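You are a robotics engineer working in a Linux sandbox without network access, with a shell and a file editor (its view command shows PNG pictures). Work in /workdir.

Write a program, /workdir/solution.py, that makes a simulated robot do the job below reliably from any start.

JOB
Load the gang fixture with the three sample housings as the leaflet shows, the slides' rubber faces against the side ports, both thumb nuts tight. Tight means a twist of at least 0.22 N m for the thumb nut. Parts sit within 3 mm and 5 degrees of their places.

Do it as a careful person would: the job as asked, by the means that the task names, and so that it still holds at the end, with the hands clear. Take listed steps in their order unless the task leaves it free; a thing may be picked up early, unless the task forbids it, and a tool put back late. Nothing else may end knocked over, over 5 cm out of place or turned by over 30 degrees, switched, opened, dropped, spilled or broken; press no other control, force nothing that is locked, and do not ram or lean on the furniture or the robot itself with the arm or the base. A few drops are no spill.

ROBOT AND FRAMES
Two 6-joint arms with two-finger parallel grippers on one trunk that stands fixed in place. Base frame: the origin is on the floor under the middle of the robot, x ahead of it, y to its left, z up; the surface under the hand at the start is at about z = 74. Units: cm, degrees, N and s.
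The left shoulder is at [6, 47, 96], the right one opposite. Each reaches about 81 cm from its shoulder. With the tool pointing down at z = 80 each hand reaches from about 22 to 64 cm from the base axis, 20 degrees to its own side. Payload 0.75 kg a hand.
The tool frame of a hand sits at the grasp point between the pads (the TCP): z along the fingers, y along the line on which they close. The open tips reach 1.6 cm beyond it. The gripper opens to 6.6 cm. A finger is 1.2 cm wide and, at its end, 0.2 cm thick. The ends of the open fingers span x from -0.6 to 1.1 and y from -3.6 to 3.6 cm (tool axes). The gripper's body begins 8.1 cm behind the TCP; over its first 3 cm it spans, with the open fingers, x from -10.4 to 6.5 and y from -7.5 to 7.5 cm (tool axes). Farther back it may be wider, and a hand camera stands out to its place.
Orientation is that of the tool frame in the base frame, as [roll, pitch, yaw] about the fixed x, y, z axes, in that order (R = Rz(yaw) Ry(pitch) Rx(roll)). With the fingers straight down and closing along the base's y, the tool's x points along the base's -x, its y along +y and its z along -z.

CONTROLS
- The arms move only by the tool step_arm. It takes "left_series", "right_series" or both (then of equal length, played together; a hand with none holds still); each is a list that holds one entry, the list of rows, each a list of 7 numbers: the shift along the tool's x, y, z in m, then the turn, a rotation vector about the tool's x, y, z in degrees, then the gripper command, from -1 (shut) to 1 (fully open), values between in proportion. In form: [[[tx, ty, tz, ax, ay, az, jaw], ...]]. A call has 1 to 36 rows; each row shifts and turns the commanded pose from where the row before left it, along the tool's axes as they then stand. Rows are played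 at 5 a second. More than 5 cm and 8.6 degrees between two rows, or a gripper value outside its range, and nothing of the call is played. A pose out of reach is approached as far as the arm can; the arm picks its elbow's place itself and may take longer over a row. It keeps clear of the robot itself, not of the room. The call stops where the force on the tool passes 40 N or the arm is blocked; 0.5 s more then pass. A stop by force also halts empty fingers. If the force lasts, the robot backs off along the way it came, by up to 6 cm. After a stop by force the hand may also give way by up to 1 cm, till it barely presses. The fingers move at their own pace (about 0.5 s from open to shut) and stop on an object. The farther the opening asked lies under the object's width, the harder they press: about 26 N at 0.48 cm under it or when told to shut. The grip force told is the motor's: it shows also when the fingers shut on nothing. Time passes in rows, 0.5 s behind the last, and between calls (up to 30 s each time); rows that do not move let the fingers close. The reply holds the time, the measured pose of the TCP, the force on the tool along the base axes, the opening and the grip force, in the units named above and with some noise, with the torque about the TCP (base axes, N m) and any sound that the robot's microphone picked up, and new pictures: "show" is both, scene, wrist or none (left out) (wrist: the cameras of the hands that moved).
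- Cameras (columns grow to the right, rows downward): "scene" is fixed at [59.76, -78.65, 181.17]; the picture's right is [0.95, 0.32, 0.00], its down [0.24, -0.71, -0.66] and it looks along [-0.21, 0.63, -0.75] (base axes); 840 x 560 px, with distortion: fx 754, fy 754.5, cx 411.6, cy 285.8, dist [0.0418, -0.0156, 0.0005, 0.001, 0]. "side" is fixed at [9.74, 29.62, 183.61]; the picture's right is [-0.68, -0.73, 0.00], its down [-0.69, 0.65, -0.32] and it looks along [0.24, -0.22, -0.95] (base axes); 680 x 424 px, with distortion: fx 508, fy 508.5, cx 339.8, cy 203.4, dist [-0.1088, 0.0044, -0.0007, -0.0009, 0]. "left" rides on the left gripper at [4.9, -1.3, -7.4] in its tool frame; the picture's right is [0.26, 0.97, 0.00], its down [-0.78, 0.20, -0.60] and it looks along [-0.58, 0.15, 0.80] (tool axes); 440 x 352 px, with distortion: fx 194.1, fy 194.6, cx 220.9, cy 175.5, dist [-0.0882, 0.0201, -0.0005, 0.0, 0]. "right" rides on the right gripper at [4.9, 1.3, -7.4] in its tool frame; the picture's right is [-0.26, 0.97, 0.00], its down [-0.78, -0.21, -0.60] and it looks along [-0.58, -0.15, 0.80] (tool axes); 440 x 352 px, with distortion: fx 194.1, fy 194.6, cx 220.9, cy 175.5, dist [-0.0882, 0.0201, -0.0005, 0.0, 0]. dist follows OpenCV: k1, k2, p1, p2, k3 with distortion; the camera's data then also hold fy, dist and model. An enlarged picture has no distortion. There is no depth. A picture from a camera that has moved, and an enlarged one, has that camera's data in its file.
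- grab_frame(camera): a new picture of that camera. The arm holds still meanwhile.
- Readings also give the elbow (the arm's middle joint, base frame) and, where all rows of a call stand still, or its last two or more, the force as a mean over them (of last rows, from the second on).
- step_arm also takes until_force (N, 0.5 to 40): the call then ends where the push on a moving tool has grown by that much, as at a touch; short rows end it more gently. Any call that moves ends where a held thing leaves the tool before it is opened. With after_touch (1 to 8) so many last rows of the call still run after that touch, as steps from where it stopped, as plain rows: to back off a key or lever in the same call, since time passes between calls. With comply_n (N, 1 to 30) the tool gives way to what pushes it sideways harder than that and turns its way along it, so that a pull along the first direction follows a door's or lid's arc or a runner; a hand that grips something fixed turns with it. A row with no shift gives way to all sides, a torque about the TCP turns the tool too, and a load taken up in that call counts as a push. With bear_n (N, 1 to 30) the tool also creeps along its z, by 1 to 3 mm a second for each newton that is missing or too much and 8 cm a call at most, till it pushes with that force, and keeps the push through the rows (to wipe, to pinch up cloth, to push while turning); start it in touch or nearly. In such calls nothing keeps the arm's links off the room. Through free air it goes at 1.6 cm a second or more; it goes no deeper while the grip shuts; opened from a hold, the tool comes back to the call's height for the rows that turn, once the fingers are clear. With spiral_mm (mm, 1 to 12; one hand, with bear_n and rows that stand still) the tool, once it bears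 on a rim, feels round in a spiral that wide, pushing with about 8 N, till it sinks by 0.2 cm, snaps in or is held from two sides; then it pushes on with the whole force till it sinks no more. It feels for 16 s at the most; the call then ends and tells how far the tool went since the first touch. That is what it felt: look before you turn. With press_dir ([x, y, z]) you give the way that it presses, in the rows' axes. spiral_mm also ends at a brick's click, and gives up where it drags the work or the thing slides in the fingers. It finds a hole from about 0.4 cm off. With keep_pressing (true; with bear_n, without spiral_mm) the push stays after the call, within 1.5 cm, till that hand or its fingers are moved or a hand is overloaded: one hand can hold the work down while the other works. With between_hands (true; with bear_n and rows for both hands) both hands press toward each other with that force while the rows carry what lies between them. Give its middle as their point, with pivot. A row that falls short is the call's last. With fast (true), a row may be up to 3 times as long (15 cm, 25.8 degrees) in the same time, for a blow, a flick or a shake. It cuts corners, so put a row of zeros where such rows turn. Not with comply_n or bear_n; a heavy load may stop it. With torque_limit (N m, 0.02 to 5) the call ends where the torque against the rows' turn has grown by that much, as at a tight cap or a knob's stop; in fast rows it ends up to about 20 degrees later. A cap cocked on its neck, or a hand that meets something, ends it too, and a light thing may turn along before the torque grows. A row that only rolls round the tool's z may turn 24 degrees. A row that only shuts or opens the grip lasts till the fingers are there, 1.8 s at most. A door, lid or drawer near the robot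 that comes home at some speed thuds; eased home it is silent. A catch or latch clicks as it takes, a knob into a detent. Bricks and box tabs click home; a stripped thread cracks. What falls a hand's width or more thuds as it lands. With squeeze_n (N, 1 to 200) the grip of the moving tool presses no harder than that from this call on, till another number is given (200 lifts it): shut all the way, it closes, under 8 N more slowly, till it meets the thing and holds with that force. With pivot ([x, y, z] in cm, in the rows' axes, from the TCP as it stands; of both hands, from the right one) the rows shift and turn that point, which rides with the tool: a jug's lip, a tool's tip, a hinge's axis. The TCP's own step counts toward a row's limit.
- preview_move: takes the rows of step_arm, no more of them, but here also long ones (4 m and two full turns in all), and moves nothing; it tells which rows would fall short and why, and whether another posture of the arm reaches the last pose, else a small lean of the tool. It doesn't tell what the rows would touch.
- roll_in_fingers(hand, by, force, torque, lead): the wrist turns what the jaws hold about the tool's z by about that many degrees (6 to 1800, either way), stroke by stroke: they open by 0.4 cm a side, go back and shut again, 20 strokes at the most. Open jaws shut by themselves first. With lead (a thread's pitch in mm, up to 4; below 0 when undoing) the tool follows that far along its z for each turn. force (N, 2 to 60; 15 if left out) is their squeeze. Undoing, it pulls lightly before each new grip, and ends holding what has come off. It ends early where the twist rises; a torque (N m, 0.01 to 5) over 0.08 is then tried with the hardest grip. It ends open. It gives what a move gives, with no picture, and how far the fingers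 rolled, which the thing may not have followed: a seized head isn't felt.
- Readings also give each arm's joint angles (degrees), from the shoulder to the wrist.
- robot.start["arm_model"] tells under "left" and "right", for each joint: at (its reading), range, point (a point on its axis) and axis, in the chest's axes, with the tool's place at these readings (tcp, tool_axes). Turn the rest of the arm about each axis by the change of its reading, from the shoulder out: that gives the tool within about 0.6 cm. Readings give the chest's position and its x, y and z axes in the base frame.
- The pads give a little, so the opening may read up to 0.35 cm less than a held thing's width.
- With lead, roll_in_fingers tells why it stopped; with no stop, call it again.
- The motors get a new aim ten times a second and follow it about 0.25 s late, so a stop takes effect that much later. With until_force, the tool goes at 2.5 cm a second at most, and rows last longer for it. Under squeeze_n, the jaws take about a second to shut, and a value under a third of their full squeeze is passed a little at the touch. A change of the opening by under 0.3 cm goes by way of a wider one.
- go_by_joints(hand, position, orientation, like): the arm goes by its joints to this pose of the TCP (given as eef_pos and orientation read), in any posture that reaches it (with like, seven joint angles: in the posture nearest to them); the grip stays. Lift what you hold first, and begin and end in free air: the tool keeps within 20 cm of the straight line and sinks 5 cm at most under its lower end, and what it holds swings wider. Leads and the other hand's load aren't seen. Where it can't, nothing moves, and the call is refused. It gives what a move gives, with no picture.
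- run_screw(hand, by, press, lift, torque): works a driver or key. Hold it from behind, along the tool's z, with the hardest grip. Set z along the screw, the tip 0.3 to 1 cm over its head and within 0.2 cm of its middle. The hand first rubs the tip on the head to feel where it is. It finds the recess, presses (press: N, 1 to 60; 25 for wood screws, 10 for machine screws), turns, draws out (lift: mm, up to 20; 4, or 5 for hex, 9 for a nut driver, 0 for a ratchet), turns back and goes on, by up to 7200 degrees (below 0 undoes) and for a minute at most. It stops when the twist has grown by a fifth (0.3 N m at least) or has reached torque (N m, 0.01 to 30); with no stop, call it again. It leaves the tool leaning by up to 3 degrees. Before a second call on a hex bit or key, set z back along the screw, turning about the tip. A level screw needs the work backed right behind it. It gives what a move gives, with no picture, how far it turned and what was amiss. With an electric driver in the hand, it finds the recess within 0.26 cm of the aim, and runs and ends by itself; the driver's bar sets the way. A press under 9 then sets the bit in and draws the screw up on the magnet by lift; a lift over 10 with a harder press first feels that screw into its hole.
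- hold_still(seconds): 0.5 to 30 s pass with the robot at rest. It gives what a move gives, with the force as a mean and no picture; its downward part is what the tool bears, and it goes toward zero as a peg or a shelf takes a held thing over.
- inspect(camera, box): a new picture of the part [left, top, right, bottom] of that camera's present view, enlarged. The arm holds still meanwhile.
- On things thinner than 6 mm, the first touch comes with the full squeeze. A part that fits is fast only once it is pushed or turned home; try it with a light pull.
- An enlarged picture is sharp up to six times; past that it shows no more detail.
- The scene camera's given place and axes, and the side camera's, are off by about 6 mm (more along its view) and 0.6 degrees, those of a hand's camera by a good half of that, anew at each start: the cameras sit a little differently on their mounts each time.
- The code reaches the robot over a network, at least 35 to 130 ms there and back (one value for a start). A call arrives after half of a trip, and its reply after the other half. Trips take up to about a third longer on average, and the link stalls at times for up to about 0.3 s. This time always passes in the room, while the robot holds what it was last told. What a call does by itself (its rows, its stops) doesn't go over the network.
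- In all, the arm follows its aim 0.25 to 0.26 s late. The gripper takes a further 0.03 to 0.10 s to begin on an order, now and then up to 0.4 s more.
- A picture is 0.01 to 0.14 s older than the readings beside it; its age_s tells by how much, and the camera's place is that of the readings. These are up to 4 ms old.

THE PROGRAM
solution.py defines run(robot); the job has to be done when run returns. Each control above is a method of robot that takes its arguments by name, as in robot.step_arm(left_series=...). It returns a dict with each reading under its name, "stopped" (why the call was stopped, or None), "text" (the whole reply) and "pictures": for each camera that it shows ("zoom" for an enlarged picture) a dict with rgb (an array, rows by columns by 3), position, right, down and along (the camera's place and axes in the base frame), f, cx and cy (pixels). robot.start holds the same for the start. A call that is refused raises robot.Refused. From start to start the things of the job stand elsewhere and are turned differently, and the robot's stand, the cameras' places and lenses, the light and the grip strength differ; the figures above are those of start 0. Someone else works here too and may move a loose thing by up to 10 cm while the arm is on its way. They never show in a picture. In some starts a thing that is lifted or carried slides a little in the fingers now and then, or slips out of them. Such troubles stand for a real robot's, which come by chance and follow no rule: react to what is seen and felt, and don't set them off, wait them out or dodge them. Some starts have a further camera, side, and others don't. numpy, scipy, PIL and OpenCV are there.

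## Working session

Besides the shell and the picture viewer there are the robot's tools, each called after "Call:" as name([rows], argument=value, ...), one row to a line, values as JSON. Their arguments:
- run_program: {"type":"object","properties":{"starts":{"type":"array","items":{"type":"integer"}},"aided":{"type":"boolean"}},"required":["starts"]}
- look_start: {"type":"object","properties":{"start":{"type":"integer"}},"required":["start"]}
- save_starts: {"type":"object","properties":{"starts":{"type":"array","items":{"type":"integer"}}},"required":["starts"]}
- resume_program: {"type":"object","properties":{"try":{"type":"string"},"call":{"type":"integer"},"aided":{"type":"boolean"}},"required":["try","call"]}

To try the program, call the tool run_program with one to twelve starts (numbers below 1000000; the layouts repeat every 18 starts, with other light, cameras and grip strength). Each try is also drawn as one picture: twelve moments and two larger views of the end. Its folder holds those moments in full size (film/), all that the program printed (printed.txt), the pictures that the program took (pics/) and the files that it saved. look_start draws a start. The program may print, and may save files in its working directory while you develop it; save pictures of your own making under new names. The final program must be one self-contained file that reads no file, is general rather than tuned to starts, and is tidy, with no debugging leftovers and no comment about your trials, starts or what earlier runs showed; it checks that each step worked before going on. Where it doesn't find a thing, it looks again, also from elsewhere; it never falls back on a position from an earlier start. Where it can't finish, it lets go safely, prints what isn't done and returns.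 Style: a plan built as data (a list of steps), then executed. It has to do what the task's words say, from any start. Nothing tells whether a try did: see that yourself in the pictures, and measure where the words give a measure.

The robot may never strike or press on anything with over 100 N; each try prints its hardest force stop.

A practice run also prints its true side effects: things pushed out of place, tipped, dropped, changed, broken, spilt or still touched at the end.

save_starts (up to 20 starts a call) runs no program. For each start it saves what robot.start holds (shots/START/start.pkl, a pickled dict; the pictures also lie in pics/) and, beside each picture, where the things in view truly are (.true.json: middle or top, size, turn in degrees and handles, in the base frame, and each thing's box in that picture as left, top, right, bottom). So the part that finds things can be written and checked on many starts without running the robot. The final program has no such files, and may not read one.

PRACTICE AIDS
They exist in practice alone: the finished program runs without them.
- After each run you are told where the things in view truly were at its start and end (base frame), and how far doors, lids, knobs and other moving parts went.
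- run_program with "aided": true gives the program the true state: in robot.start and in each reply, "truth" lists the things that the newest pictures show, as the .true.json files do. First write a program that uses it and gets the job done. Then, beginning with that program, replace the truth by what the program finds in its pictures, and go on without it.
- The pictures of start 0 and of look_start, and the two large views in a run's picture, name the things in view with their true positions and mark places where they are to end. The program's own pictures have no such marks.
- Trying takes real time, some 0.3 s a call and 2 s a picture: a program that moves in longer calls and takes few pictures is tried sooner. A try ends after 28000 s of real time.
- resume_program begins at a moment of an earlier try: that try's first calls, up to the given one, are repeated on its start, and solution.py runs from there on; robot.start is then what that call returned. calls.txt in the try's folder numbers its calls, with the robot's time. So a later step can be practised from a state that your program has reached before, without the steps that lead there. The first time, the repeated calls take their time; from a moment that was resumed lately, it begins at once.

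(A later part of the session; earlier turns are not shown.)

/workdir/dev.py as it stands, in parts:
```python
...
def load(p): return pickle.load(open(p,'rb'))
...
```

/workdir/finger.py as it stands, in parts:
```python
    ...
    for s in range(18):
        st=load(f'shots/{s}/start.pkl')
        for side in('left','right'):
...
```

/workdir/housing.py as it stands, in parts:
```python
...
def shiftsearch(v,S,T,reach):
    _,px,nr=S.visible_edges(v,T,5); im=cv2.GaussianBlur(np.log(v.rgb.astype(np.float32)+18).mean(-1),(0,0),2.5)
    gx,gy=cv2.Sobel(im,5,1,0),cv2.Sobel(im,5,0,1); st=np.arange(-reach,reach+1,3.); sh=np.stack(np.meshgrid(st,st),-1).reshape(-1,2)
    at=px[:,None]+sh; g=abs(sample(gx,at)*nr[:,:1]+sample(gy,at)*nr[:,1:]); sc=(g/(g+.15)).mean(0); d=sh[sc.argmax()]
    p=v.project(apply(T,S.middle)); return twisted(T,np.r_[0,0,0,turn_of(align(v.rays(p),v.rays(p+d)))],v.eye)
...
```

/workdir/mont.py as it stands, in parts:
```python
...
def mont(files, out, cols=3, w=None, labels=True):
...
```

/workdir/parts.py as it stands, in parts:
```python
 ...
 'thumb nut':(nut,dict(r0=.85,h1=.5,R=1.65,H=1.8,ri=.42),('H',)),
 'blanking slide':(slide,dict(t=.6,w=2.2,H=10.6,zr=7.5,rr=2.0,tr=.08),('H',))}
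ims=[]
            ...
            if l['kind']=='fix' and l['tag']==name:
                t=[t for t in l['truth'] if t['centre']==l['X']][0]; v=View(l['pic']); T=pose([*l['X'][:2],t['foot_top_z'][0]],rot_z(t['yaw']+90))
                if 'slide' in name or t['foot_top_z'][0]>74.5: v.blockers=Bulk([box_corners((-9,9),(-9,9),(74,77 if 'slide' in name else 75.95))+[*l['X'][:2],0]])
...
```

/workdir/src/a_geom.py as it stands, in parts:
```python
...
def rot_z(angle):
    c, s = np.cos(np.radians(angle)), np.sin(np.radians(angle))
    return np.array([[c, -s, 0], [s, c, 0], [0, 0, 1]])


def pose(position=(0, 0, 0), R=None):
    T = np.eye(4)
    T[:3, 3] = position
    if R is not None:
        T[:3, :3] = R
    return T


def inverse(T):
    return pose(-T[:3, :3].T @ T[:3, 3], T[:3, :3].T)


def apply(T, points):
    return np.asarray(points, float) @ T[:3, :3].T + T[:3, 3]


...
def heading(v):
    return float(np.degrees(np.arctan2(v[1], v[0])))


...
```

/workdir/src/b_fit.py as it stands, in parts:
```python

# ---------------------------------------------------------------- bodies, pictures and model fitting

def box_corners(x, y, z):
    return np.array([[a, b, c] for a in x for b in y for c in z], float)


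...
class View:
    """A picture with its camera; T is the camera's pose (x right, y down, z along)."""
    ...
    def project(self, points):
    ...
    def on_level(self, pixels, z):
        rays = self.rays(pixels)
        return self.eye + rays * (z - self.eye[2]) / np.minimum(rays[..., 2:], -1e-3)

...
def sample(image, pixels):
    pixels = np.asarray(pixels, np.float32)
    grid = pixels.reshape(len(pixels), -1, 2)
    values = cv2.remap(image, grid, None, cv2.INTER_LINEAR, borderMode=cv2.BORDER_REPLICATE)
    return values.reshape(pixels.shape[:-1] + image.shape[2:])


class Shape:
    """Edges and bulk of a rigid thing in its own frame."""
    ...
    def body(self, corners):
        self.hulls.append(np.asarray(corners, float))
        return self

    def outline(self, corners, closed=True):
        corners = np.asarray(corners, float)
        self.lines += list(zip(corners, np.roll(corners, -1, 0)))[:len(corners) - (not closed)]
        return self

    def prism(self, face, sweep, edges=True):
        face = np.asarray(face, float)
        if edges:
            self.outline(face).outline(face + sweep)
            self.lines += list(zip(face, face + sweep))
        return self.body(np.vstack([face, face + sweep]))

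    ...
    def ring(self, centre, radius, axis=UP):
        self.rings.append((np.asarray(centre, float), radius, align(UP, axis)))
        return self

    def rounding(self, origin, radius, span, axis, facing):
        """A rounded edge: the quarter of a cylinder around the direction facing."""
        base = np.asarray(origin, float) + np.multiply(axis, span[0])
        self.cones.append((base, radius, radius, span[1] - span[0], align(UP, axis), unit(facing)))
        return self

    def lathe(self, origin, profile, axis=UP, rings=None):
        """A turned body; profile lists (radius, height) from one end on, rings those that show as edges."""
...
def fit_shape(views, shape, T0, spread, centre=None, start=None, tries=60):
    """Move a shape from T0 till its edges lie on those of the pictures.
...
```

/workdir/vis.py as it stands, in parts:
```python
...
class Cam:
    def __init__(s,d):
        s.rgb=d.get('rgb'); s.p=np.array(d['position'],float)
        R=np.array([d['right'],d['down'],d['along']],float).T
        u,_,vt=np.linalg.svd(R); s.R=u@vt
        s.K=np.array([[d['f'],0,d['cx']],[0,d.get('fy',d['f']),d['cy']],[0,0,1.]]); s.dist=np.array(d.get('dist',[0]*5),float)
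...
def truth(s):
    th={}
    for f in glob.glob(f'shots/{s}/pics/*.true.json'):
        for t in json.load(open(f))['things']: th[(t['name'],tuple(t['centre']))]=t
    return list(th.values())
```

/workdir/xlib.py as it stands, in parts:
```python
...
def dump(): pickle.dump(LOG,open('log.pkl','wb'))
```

View /workdir/tmp/a.png

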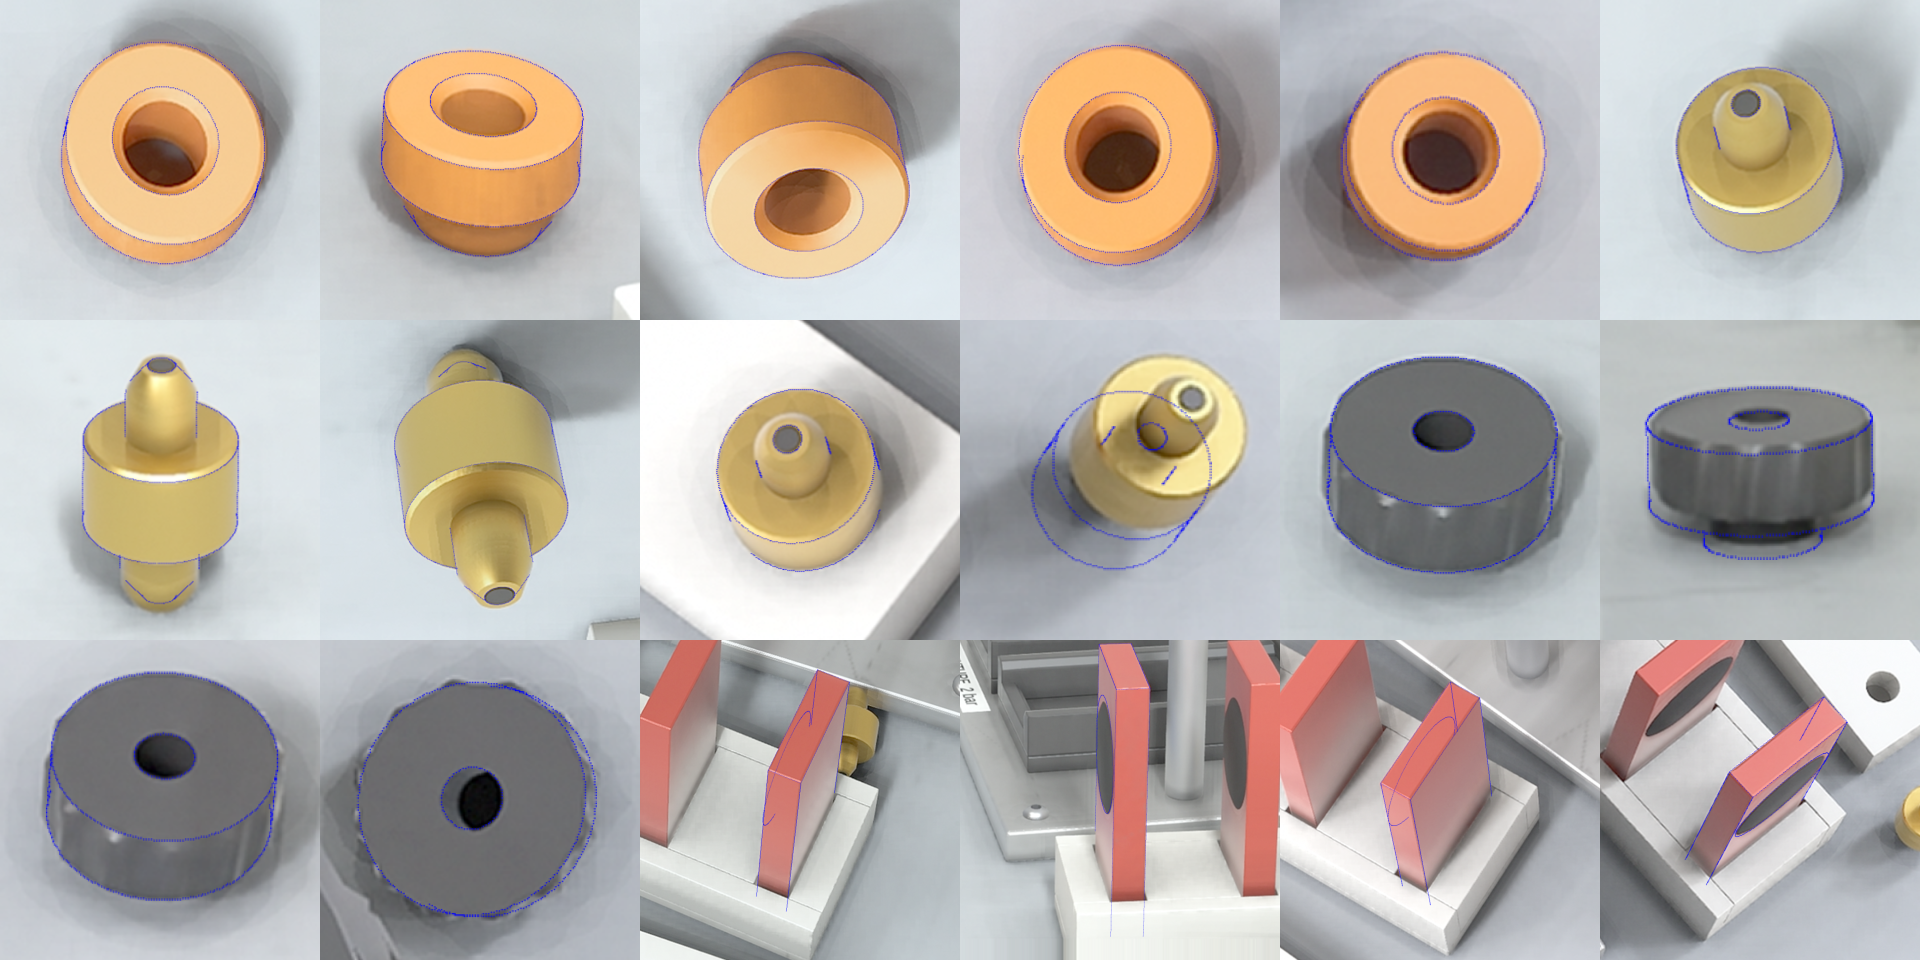

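```bash
cd /workdir
cat > src/c_models.py <<'E'


# ---------------------------------------------------------------- the things of the job (cm)

X, Y = np.eye(3)[:2]
PLATE = 1.2
NESTS = (9.0, 0.0, -9.0)
STUDS = (15.5, -15.5)
PORT_X = -1.03
STUD_TOP = PLATE + 13.28
PORT = np.array([0.53, 0.0, 7.93])


def fixture_shape():
    """Origin under the plate's middle; the slots lie toward +x."""
    s, h = Shape(), PLATE
    s.box((-9, 9), (-18, 18), (0, h))
    s.outline([[-8.79, -5.53, h], [-7.46, -5.53, h], [-7.46, 5.53, h], [-8.79, 5.53, h]])
    for x, y, _ in box_corners((-7.5, 7.5), (-16.5, 16.5), (0,)):
        s.ring([x, y, h + 0.03], 0.43)
    for y in STUDS:
        s.lathe([PORT_X, y, h], [(0.8, 0), (0.8, 10.98), (0.4, 10.98), (0.4, 13.13), (0.28, 13.28)], rings=(1, 4))
    for y in NESTS:
        for k in (-1, 1):
            wall = (3.61, 0), (3.61, 2.55), (2.99, 2.55), (2.72, 2.26), (2.72, 0)
            s.prism([[-7.14, y + k * a, h + b] for a, b in wall], 12.82 * X)
            guide = (3.61, 0), (3.61, 4.75), (2.53, 4.75), (2.26, 4.39), (2.26, 0)
            s.prism([[5.99, y + k * a, h + b] for a, b in guide], 1.28 * X)
        for half, wall in ((2.72, ((-7.14, 0), (-7.14, 1.62), (-6.58, 1.62), (-6.27, 1.26), (-6.27, 0))),
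                           (3.61, ((5.68, 0), (5.68, 2.84), (5.95, 3.39), (5.99, 3.39), (5.99, 0))),
                           (3.61, ((8.09, 0), (8.09, 6.53), (7.58, 6.53), (7.27, 6.04), (7.27, 0)))):
            s.prism([[a, y - half, h + b] for a, b in wall], 2 * half * Y)
        s.box((-6.27, 5.68), (y - 2.72, y + 2.72), (h, h + 0.6), edges=False)
        s.box((0.68, 5.68), (y - 2.72, y + 2.72), (h, h + 2.13), edges=False)
        s.outline([[0.68, y - 2.72, h + 2.13], [0.68, y + 2.72, h + 2.13]], closed=False)
    return s


def housing_shape():
    """Origin under the middle; the side port points along +x."""
    s = Shape()
    s.lathe(PORT * X, [(1.42, 6.2), (1.42, PORT[2])], rings=(1,)).ring(PORT, 1.15)
    tube = [(1.11, 1.85), (1.8, 3.51), (1.8, 6.93), (1.93, 6.93), (1.93, 7.4)]
    s.lathe(6.93 * UP, tube, X, rings=(3, 4)).ring([7.4, 0, 6.93], 1.49, X)
    s.body(np.vstack([box_corners((-4.7, -1.04), (-1.2, 1.2), (6.2, 8.05)),
                      box_corners((-4.7, -1.4), (-1.54, 1.54), (6.2, 8.05)),
                      box_corners((-4.7, -1.4), (-1.2, 1.2), (8.41,))]))
    s.rounding([-1.5, 0, 7.95], 0.46, (-1.08, 1.08), Y, [1, 0, 1])
    s.box((-7.36, -4.75), (-1.27, 1.27), (6.68, 9.15)).box((-7.36, -4.75), (-1.76, 1.76), (1.43, 6.68))
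    s.lathe([-4.5, 0, 9.6], [(0.72, -1.1), (0.72, -0.7)], Y)
    s.ring([-4.5, -1.1, 9.6], 0.35, Y).ring([-4.5, -0.7, 9.6], 0.35, Y)
    s.box((-4.75, 2.29), (-2.03, 2.03), (3.17, 6.27), edges=False)
    s.outline([[-4.75, -2.03, 6.27], [2.29, -2.03, 6.27], [2.29, 2.03, 6.27], [-4.75, 2.03, 6.27]], closed=False)
    base = [[x, k * y, 1.6] for k in (-1, 1) for x, y in ((-4.6, 2.55), (6.5, 2.55), (7.13, 1.95))]
    s.prism(base, 1.57 * UP, edges=False).box((-4.0, 0.0), (-2.55, 2.55), (0, 1.6), edges=False)
    for k in (-1, 1):
        s.rounding([0, 1.08 * k, 7.95], 0.46, (-4.5, -1.5), X, [0, k, 1])
        s.rounding([-1.5, 1.08 * k, 0], 0.46, (6.2, 7.95), UP, [1, k, 0])
        for x0, x1, y, z in ((2.29, 5.9, 1.88, 6.27), (-3.8, 0, 2.55, 0), (1.8, 6.5, 2.55, 1.75), (-3.8, 6.5, 2.55, 3.17)):
            s.outline([[x0, k * y, z], [x1, k * y, z]], closed=False)
    for z in (1.75, 3.17):
        s.outline([[7.13, -1.95, z], [7.13, 1.95, z]], closed=False)
    return s


def slide_shape():
    """Origin under the middle; the rubber faces -x."""
    return Shape().box((-0.6, 0.6), (-2.19, 2.19), (0, 10.6)).ring([-0.64, 0, 7.0], 2.1, X)


def sleeve_shape():
    profile = [(0.9, 0), (1.1, 0.4), (1.1, 0.84), (1.4, 0.84), (1.4, 1.78), (1.33, 1.85)]
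    return Shape().lathe([0, 0, 0], profile, rings=(0, 3, 4)).ring(1.85 * UP, 0.75).ring(-0.001 * UP, 0.58)


def nipple_shape():
    profile = [(0.4, 0), (0.56, 0.35), (0.56, 1.21), (1.1, 1.21), (1.1, 2.5), (0.5, 2.5), (0.5, 3.2), (0.3, 3.7)]
    return Shape().lathe([0, 0, 0], profile, rings=(0, 3, 4)).ring(3.7 * UP, 0.2)


def nut_shape():
    profile = [(0.82, 0), (0.82, 0.6), (1.65, 0.6), (1.62, 1.8)]
    return Shape().lathe([0, 0, 0], profile, rings=(0, 2, 3)).ring(1.8 * UP, 0.43)


def bar_shape():
    """Origin under the middle; the length lies along y."""
    s = Shape().box((-1.5, 1.5), (-17, 17), (0, 1.2))
    for y, z, _ in box_corners(NESTS + STUDS, (0, 1.2), (0,)):
        s.ring([0, y, z], 0.48 if y in STUDS else 0.65)
    return s


def finger_shape():
    """The edges of the open fingers, in the tool frame."""
    s = Shape()
    for k in (-1, 1):
        for line in (((1.55, 3.58, -2.0), (0.82, 3.3, 1.62), (-0.19, 3.3, 1.62), (-1.58, 3.62, -3.0)),
                     ((0.8, 3.55, -2.55), (0.39, 3.3, -0.33), (-0.5, 3.54, -3.0)),
                     ((0.82, 3.41, 1.62), (1.6, 4.82, -2.0))):
            s.outline(np.multiply(line, [1, k, 1]), closed=False)
    return s
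E
cat > t10.py <<'E'
from housing import *
from vis import truth
SX=fixture_shape(); SH=housing_shape(); SB=bar_shape(); SS=slide_shape(); out={}; ims=[]
for s in range(18):
    st=load(f'shots/{s}/start.pkl'); v=View(st['pictures']['scene']); th=truth(s)
    # camera correction from truth
    W=Shape(); 
    for t in th:
        S={'sample housing':SH,'clamp bar':SB,'blanking slide':SS}.get(t['name'])
        if S is None: continue
        T=pose([*t['centre'][:2],t['foot_top_z'][0]],rot_z(t['yaw']+(180 if S is SH else 90)))
        W.lines+=[(apply(T,a),apply(T,b)) for a,b in S.lines]; W.hulls+=[apply(T,h) for h in S.hulls]; W.rings+=[(apply(T,c),r,T[:3,:3]@R) for c,r,R in S.rings]
        W.cones+=[(apply(T,b),r0,r1,h,T[:3,:3]@R,None if f is None else T[:3,:3]@f) for b,r0,r1,h,R,f in S.cones]
    f=fit_shape([v],W,pose(),[.5,.5,.5,.45,.45,.45],centre=v.eye,tries=200); v.T=inverse(f.T)@v.T
    hold=[t for t in th if t['name']=='slide holder'][0]['centre']; best=None
    for x,y in((47,11),(57,1),(47,21),(47,5),(41,11),(52,6)):
        T=shiftsearch(v,SX,pose([x,y,74]),30); T=pose(v.on_level(v.project(T[:3,3]),74))
        g=fit_shape([v],SX,T,[.5,.5,.05,.05,.05,2],tries=40)
        if best is None or g.share>best.share: best=g
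    out[s]=(v.T,best.T); print(s,round(f.share,2),round(best.share,2),best.T[:3,3],round(heading(best.T[:3,0]),1),st['pictures']['scene']['position'].round(0),'side' in st['pictures'] and st['pictures']['side']['position'].round(0))
    xs=np.arange(45,-28,-1/4.); ys=np.arange(55,-60,-1/4.); P=np.stack(np.meshgrid(xs,ys,indexing='ij')+(np.zeros((len(xs),len(ys))),),-1)
    im=sample(v.rgb,v.project(apply(best.T,P)))[...,::-1].copy(); cv2.putText(im,str(s),(3,20),0,.7,(0,0,255),2); ims.append(im)
pickle.dump(out,open('tmp/lay.pkl','wb')); mont(ims,'tmp/a.png',4)
E
python3 t10.py
```

```text
0 0.72 0.74 [46.94 11.12 74.01] -0.2 [ 60. -79. 181.] [ 10.  30. 184.]
1 0.76 0.75 [56.96  1.12 74.01] -0.1 [ 71. -70. 162.] [ 33. -97. 114.]
2 0.64 0.67 [47.09 11.25 74.  ] -0.0 [ 18. -71. 144.] [ -14. -146.  144.]Traceback (most recent call last):
  File "/workdir/t10.py", line 15, in <module>
    hold=[t for t in th if t['name']=='slide holder'][0]['centre']; best=None
         ~~~~~~~~~~~~~~~~~~~~~~~~~~~~~~~~~~~~~~~~~~~~^^^
IndexError: list index out of range
```

View /workdir/tmp/a.png

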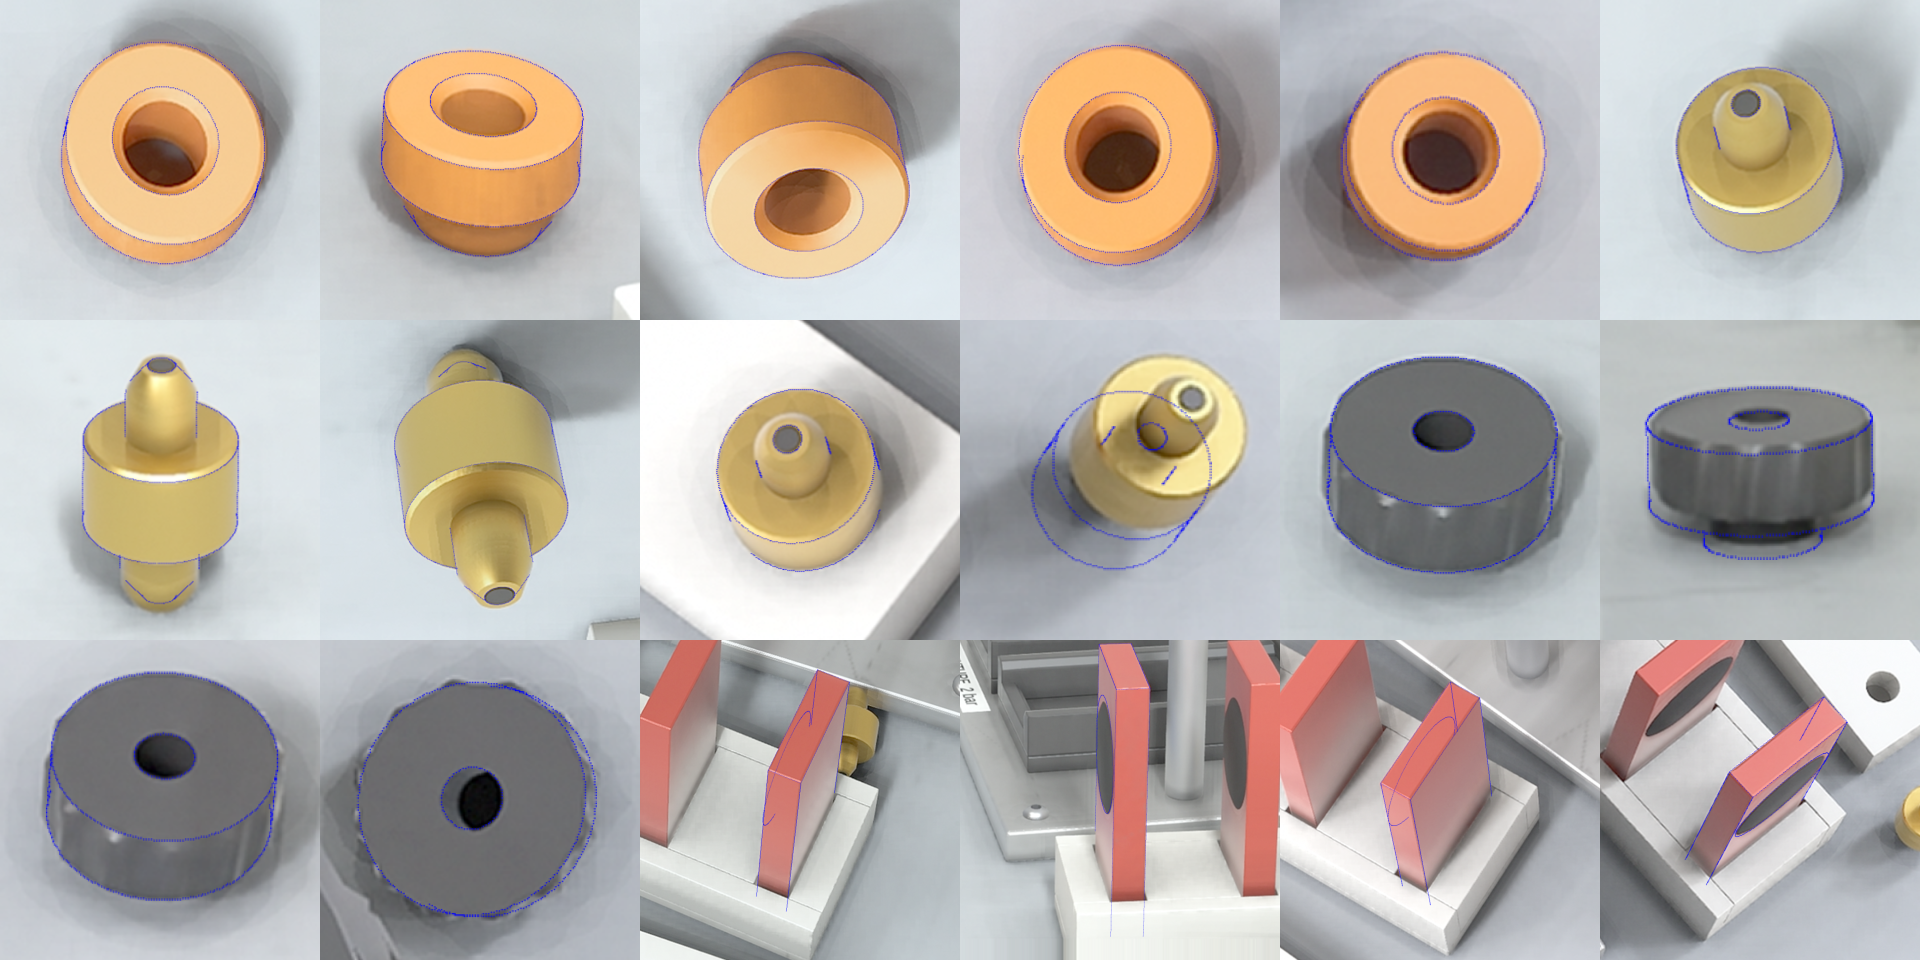

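```bash
cd /workdir && ls && ls src && wc -l src/* *.py
```

```text
dev.py
finger.py
fixmodel.py
housing.py
housing2.py
mont.py
parts.py
pics
runs
shots
solution.py
src
start0
t1.py
t10.py
t2.py
t3.py
t4.py
t5.py
t6.py
t7.py
t8.py
t9.py
tab.py
tmp
vis.py
x1.py
x2.py
x3.py
x4.py
xlib.py
a_geom.py
b_fit.py
c_models.py
   99 src/a_geom.py
  299 src/b_fit.py
  102 src/c_models.py
   50 dev.py
   25 finger.py
   36 fixmodel.py
   28 housing.py
   37 housing2.py
   14 mont.py
   33 parts.py
   94 solution.py
   13 t1.py
   23 t10.py
   19 t2.py
    6 t3.py
   24 t4.py
   34 t5.py
   38 t6.py
   16 t7.py
   23 t8.py
   10 t9.py
   12 tab.py
   28 vis.py
   22 x1.py
   57 x2.py
   31 x3.py
   31 x4.py
   63 xlib.py
 1267 total
```

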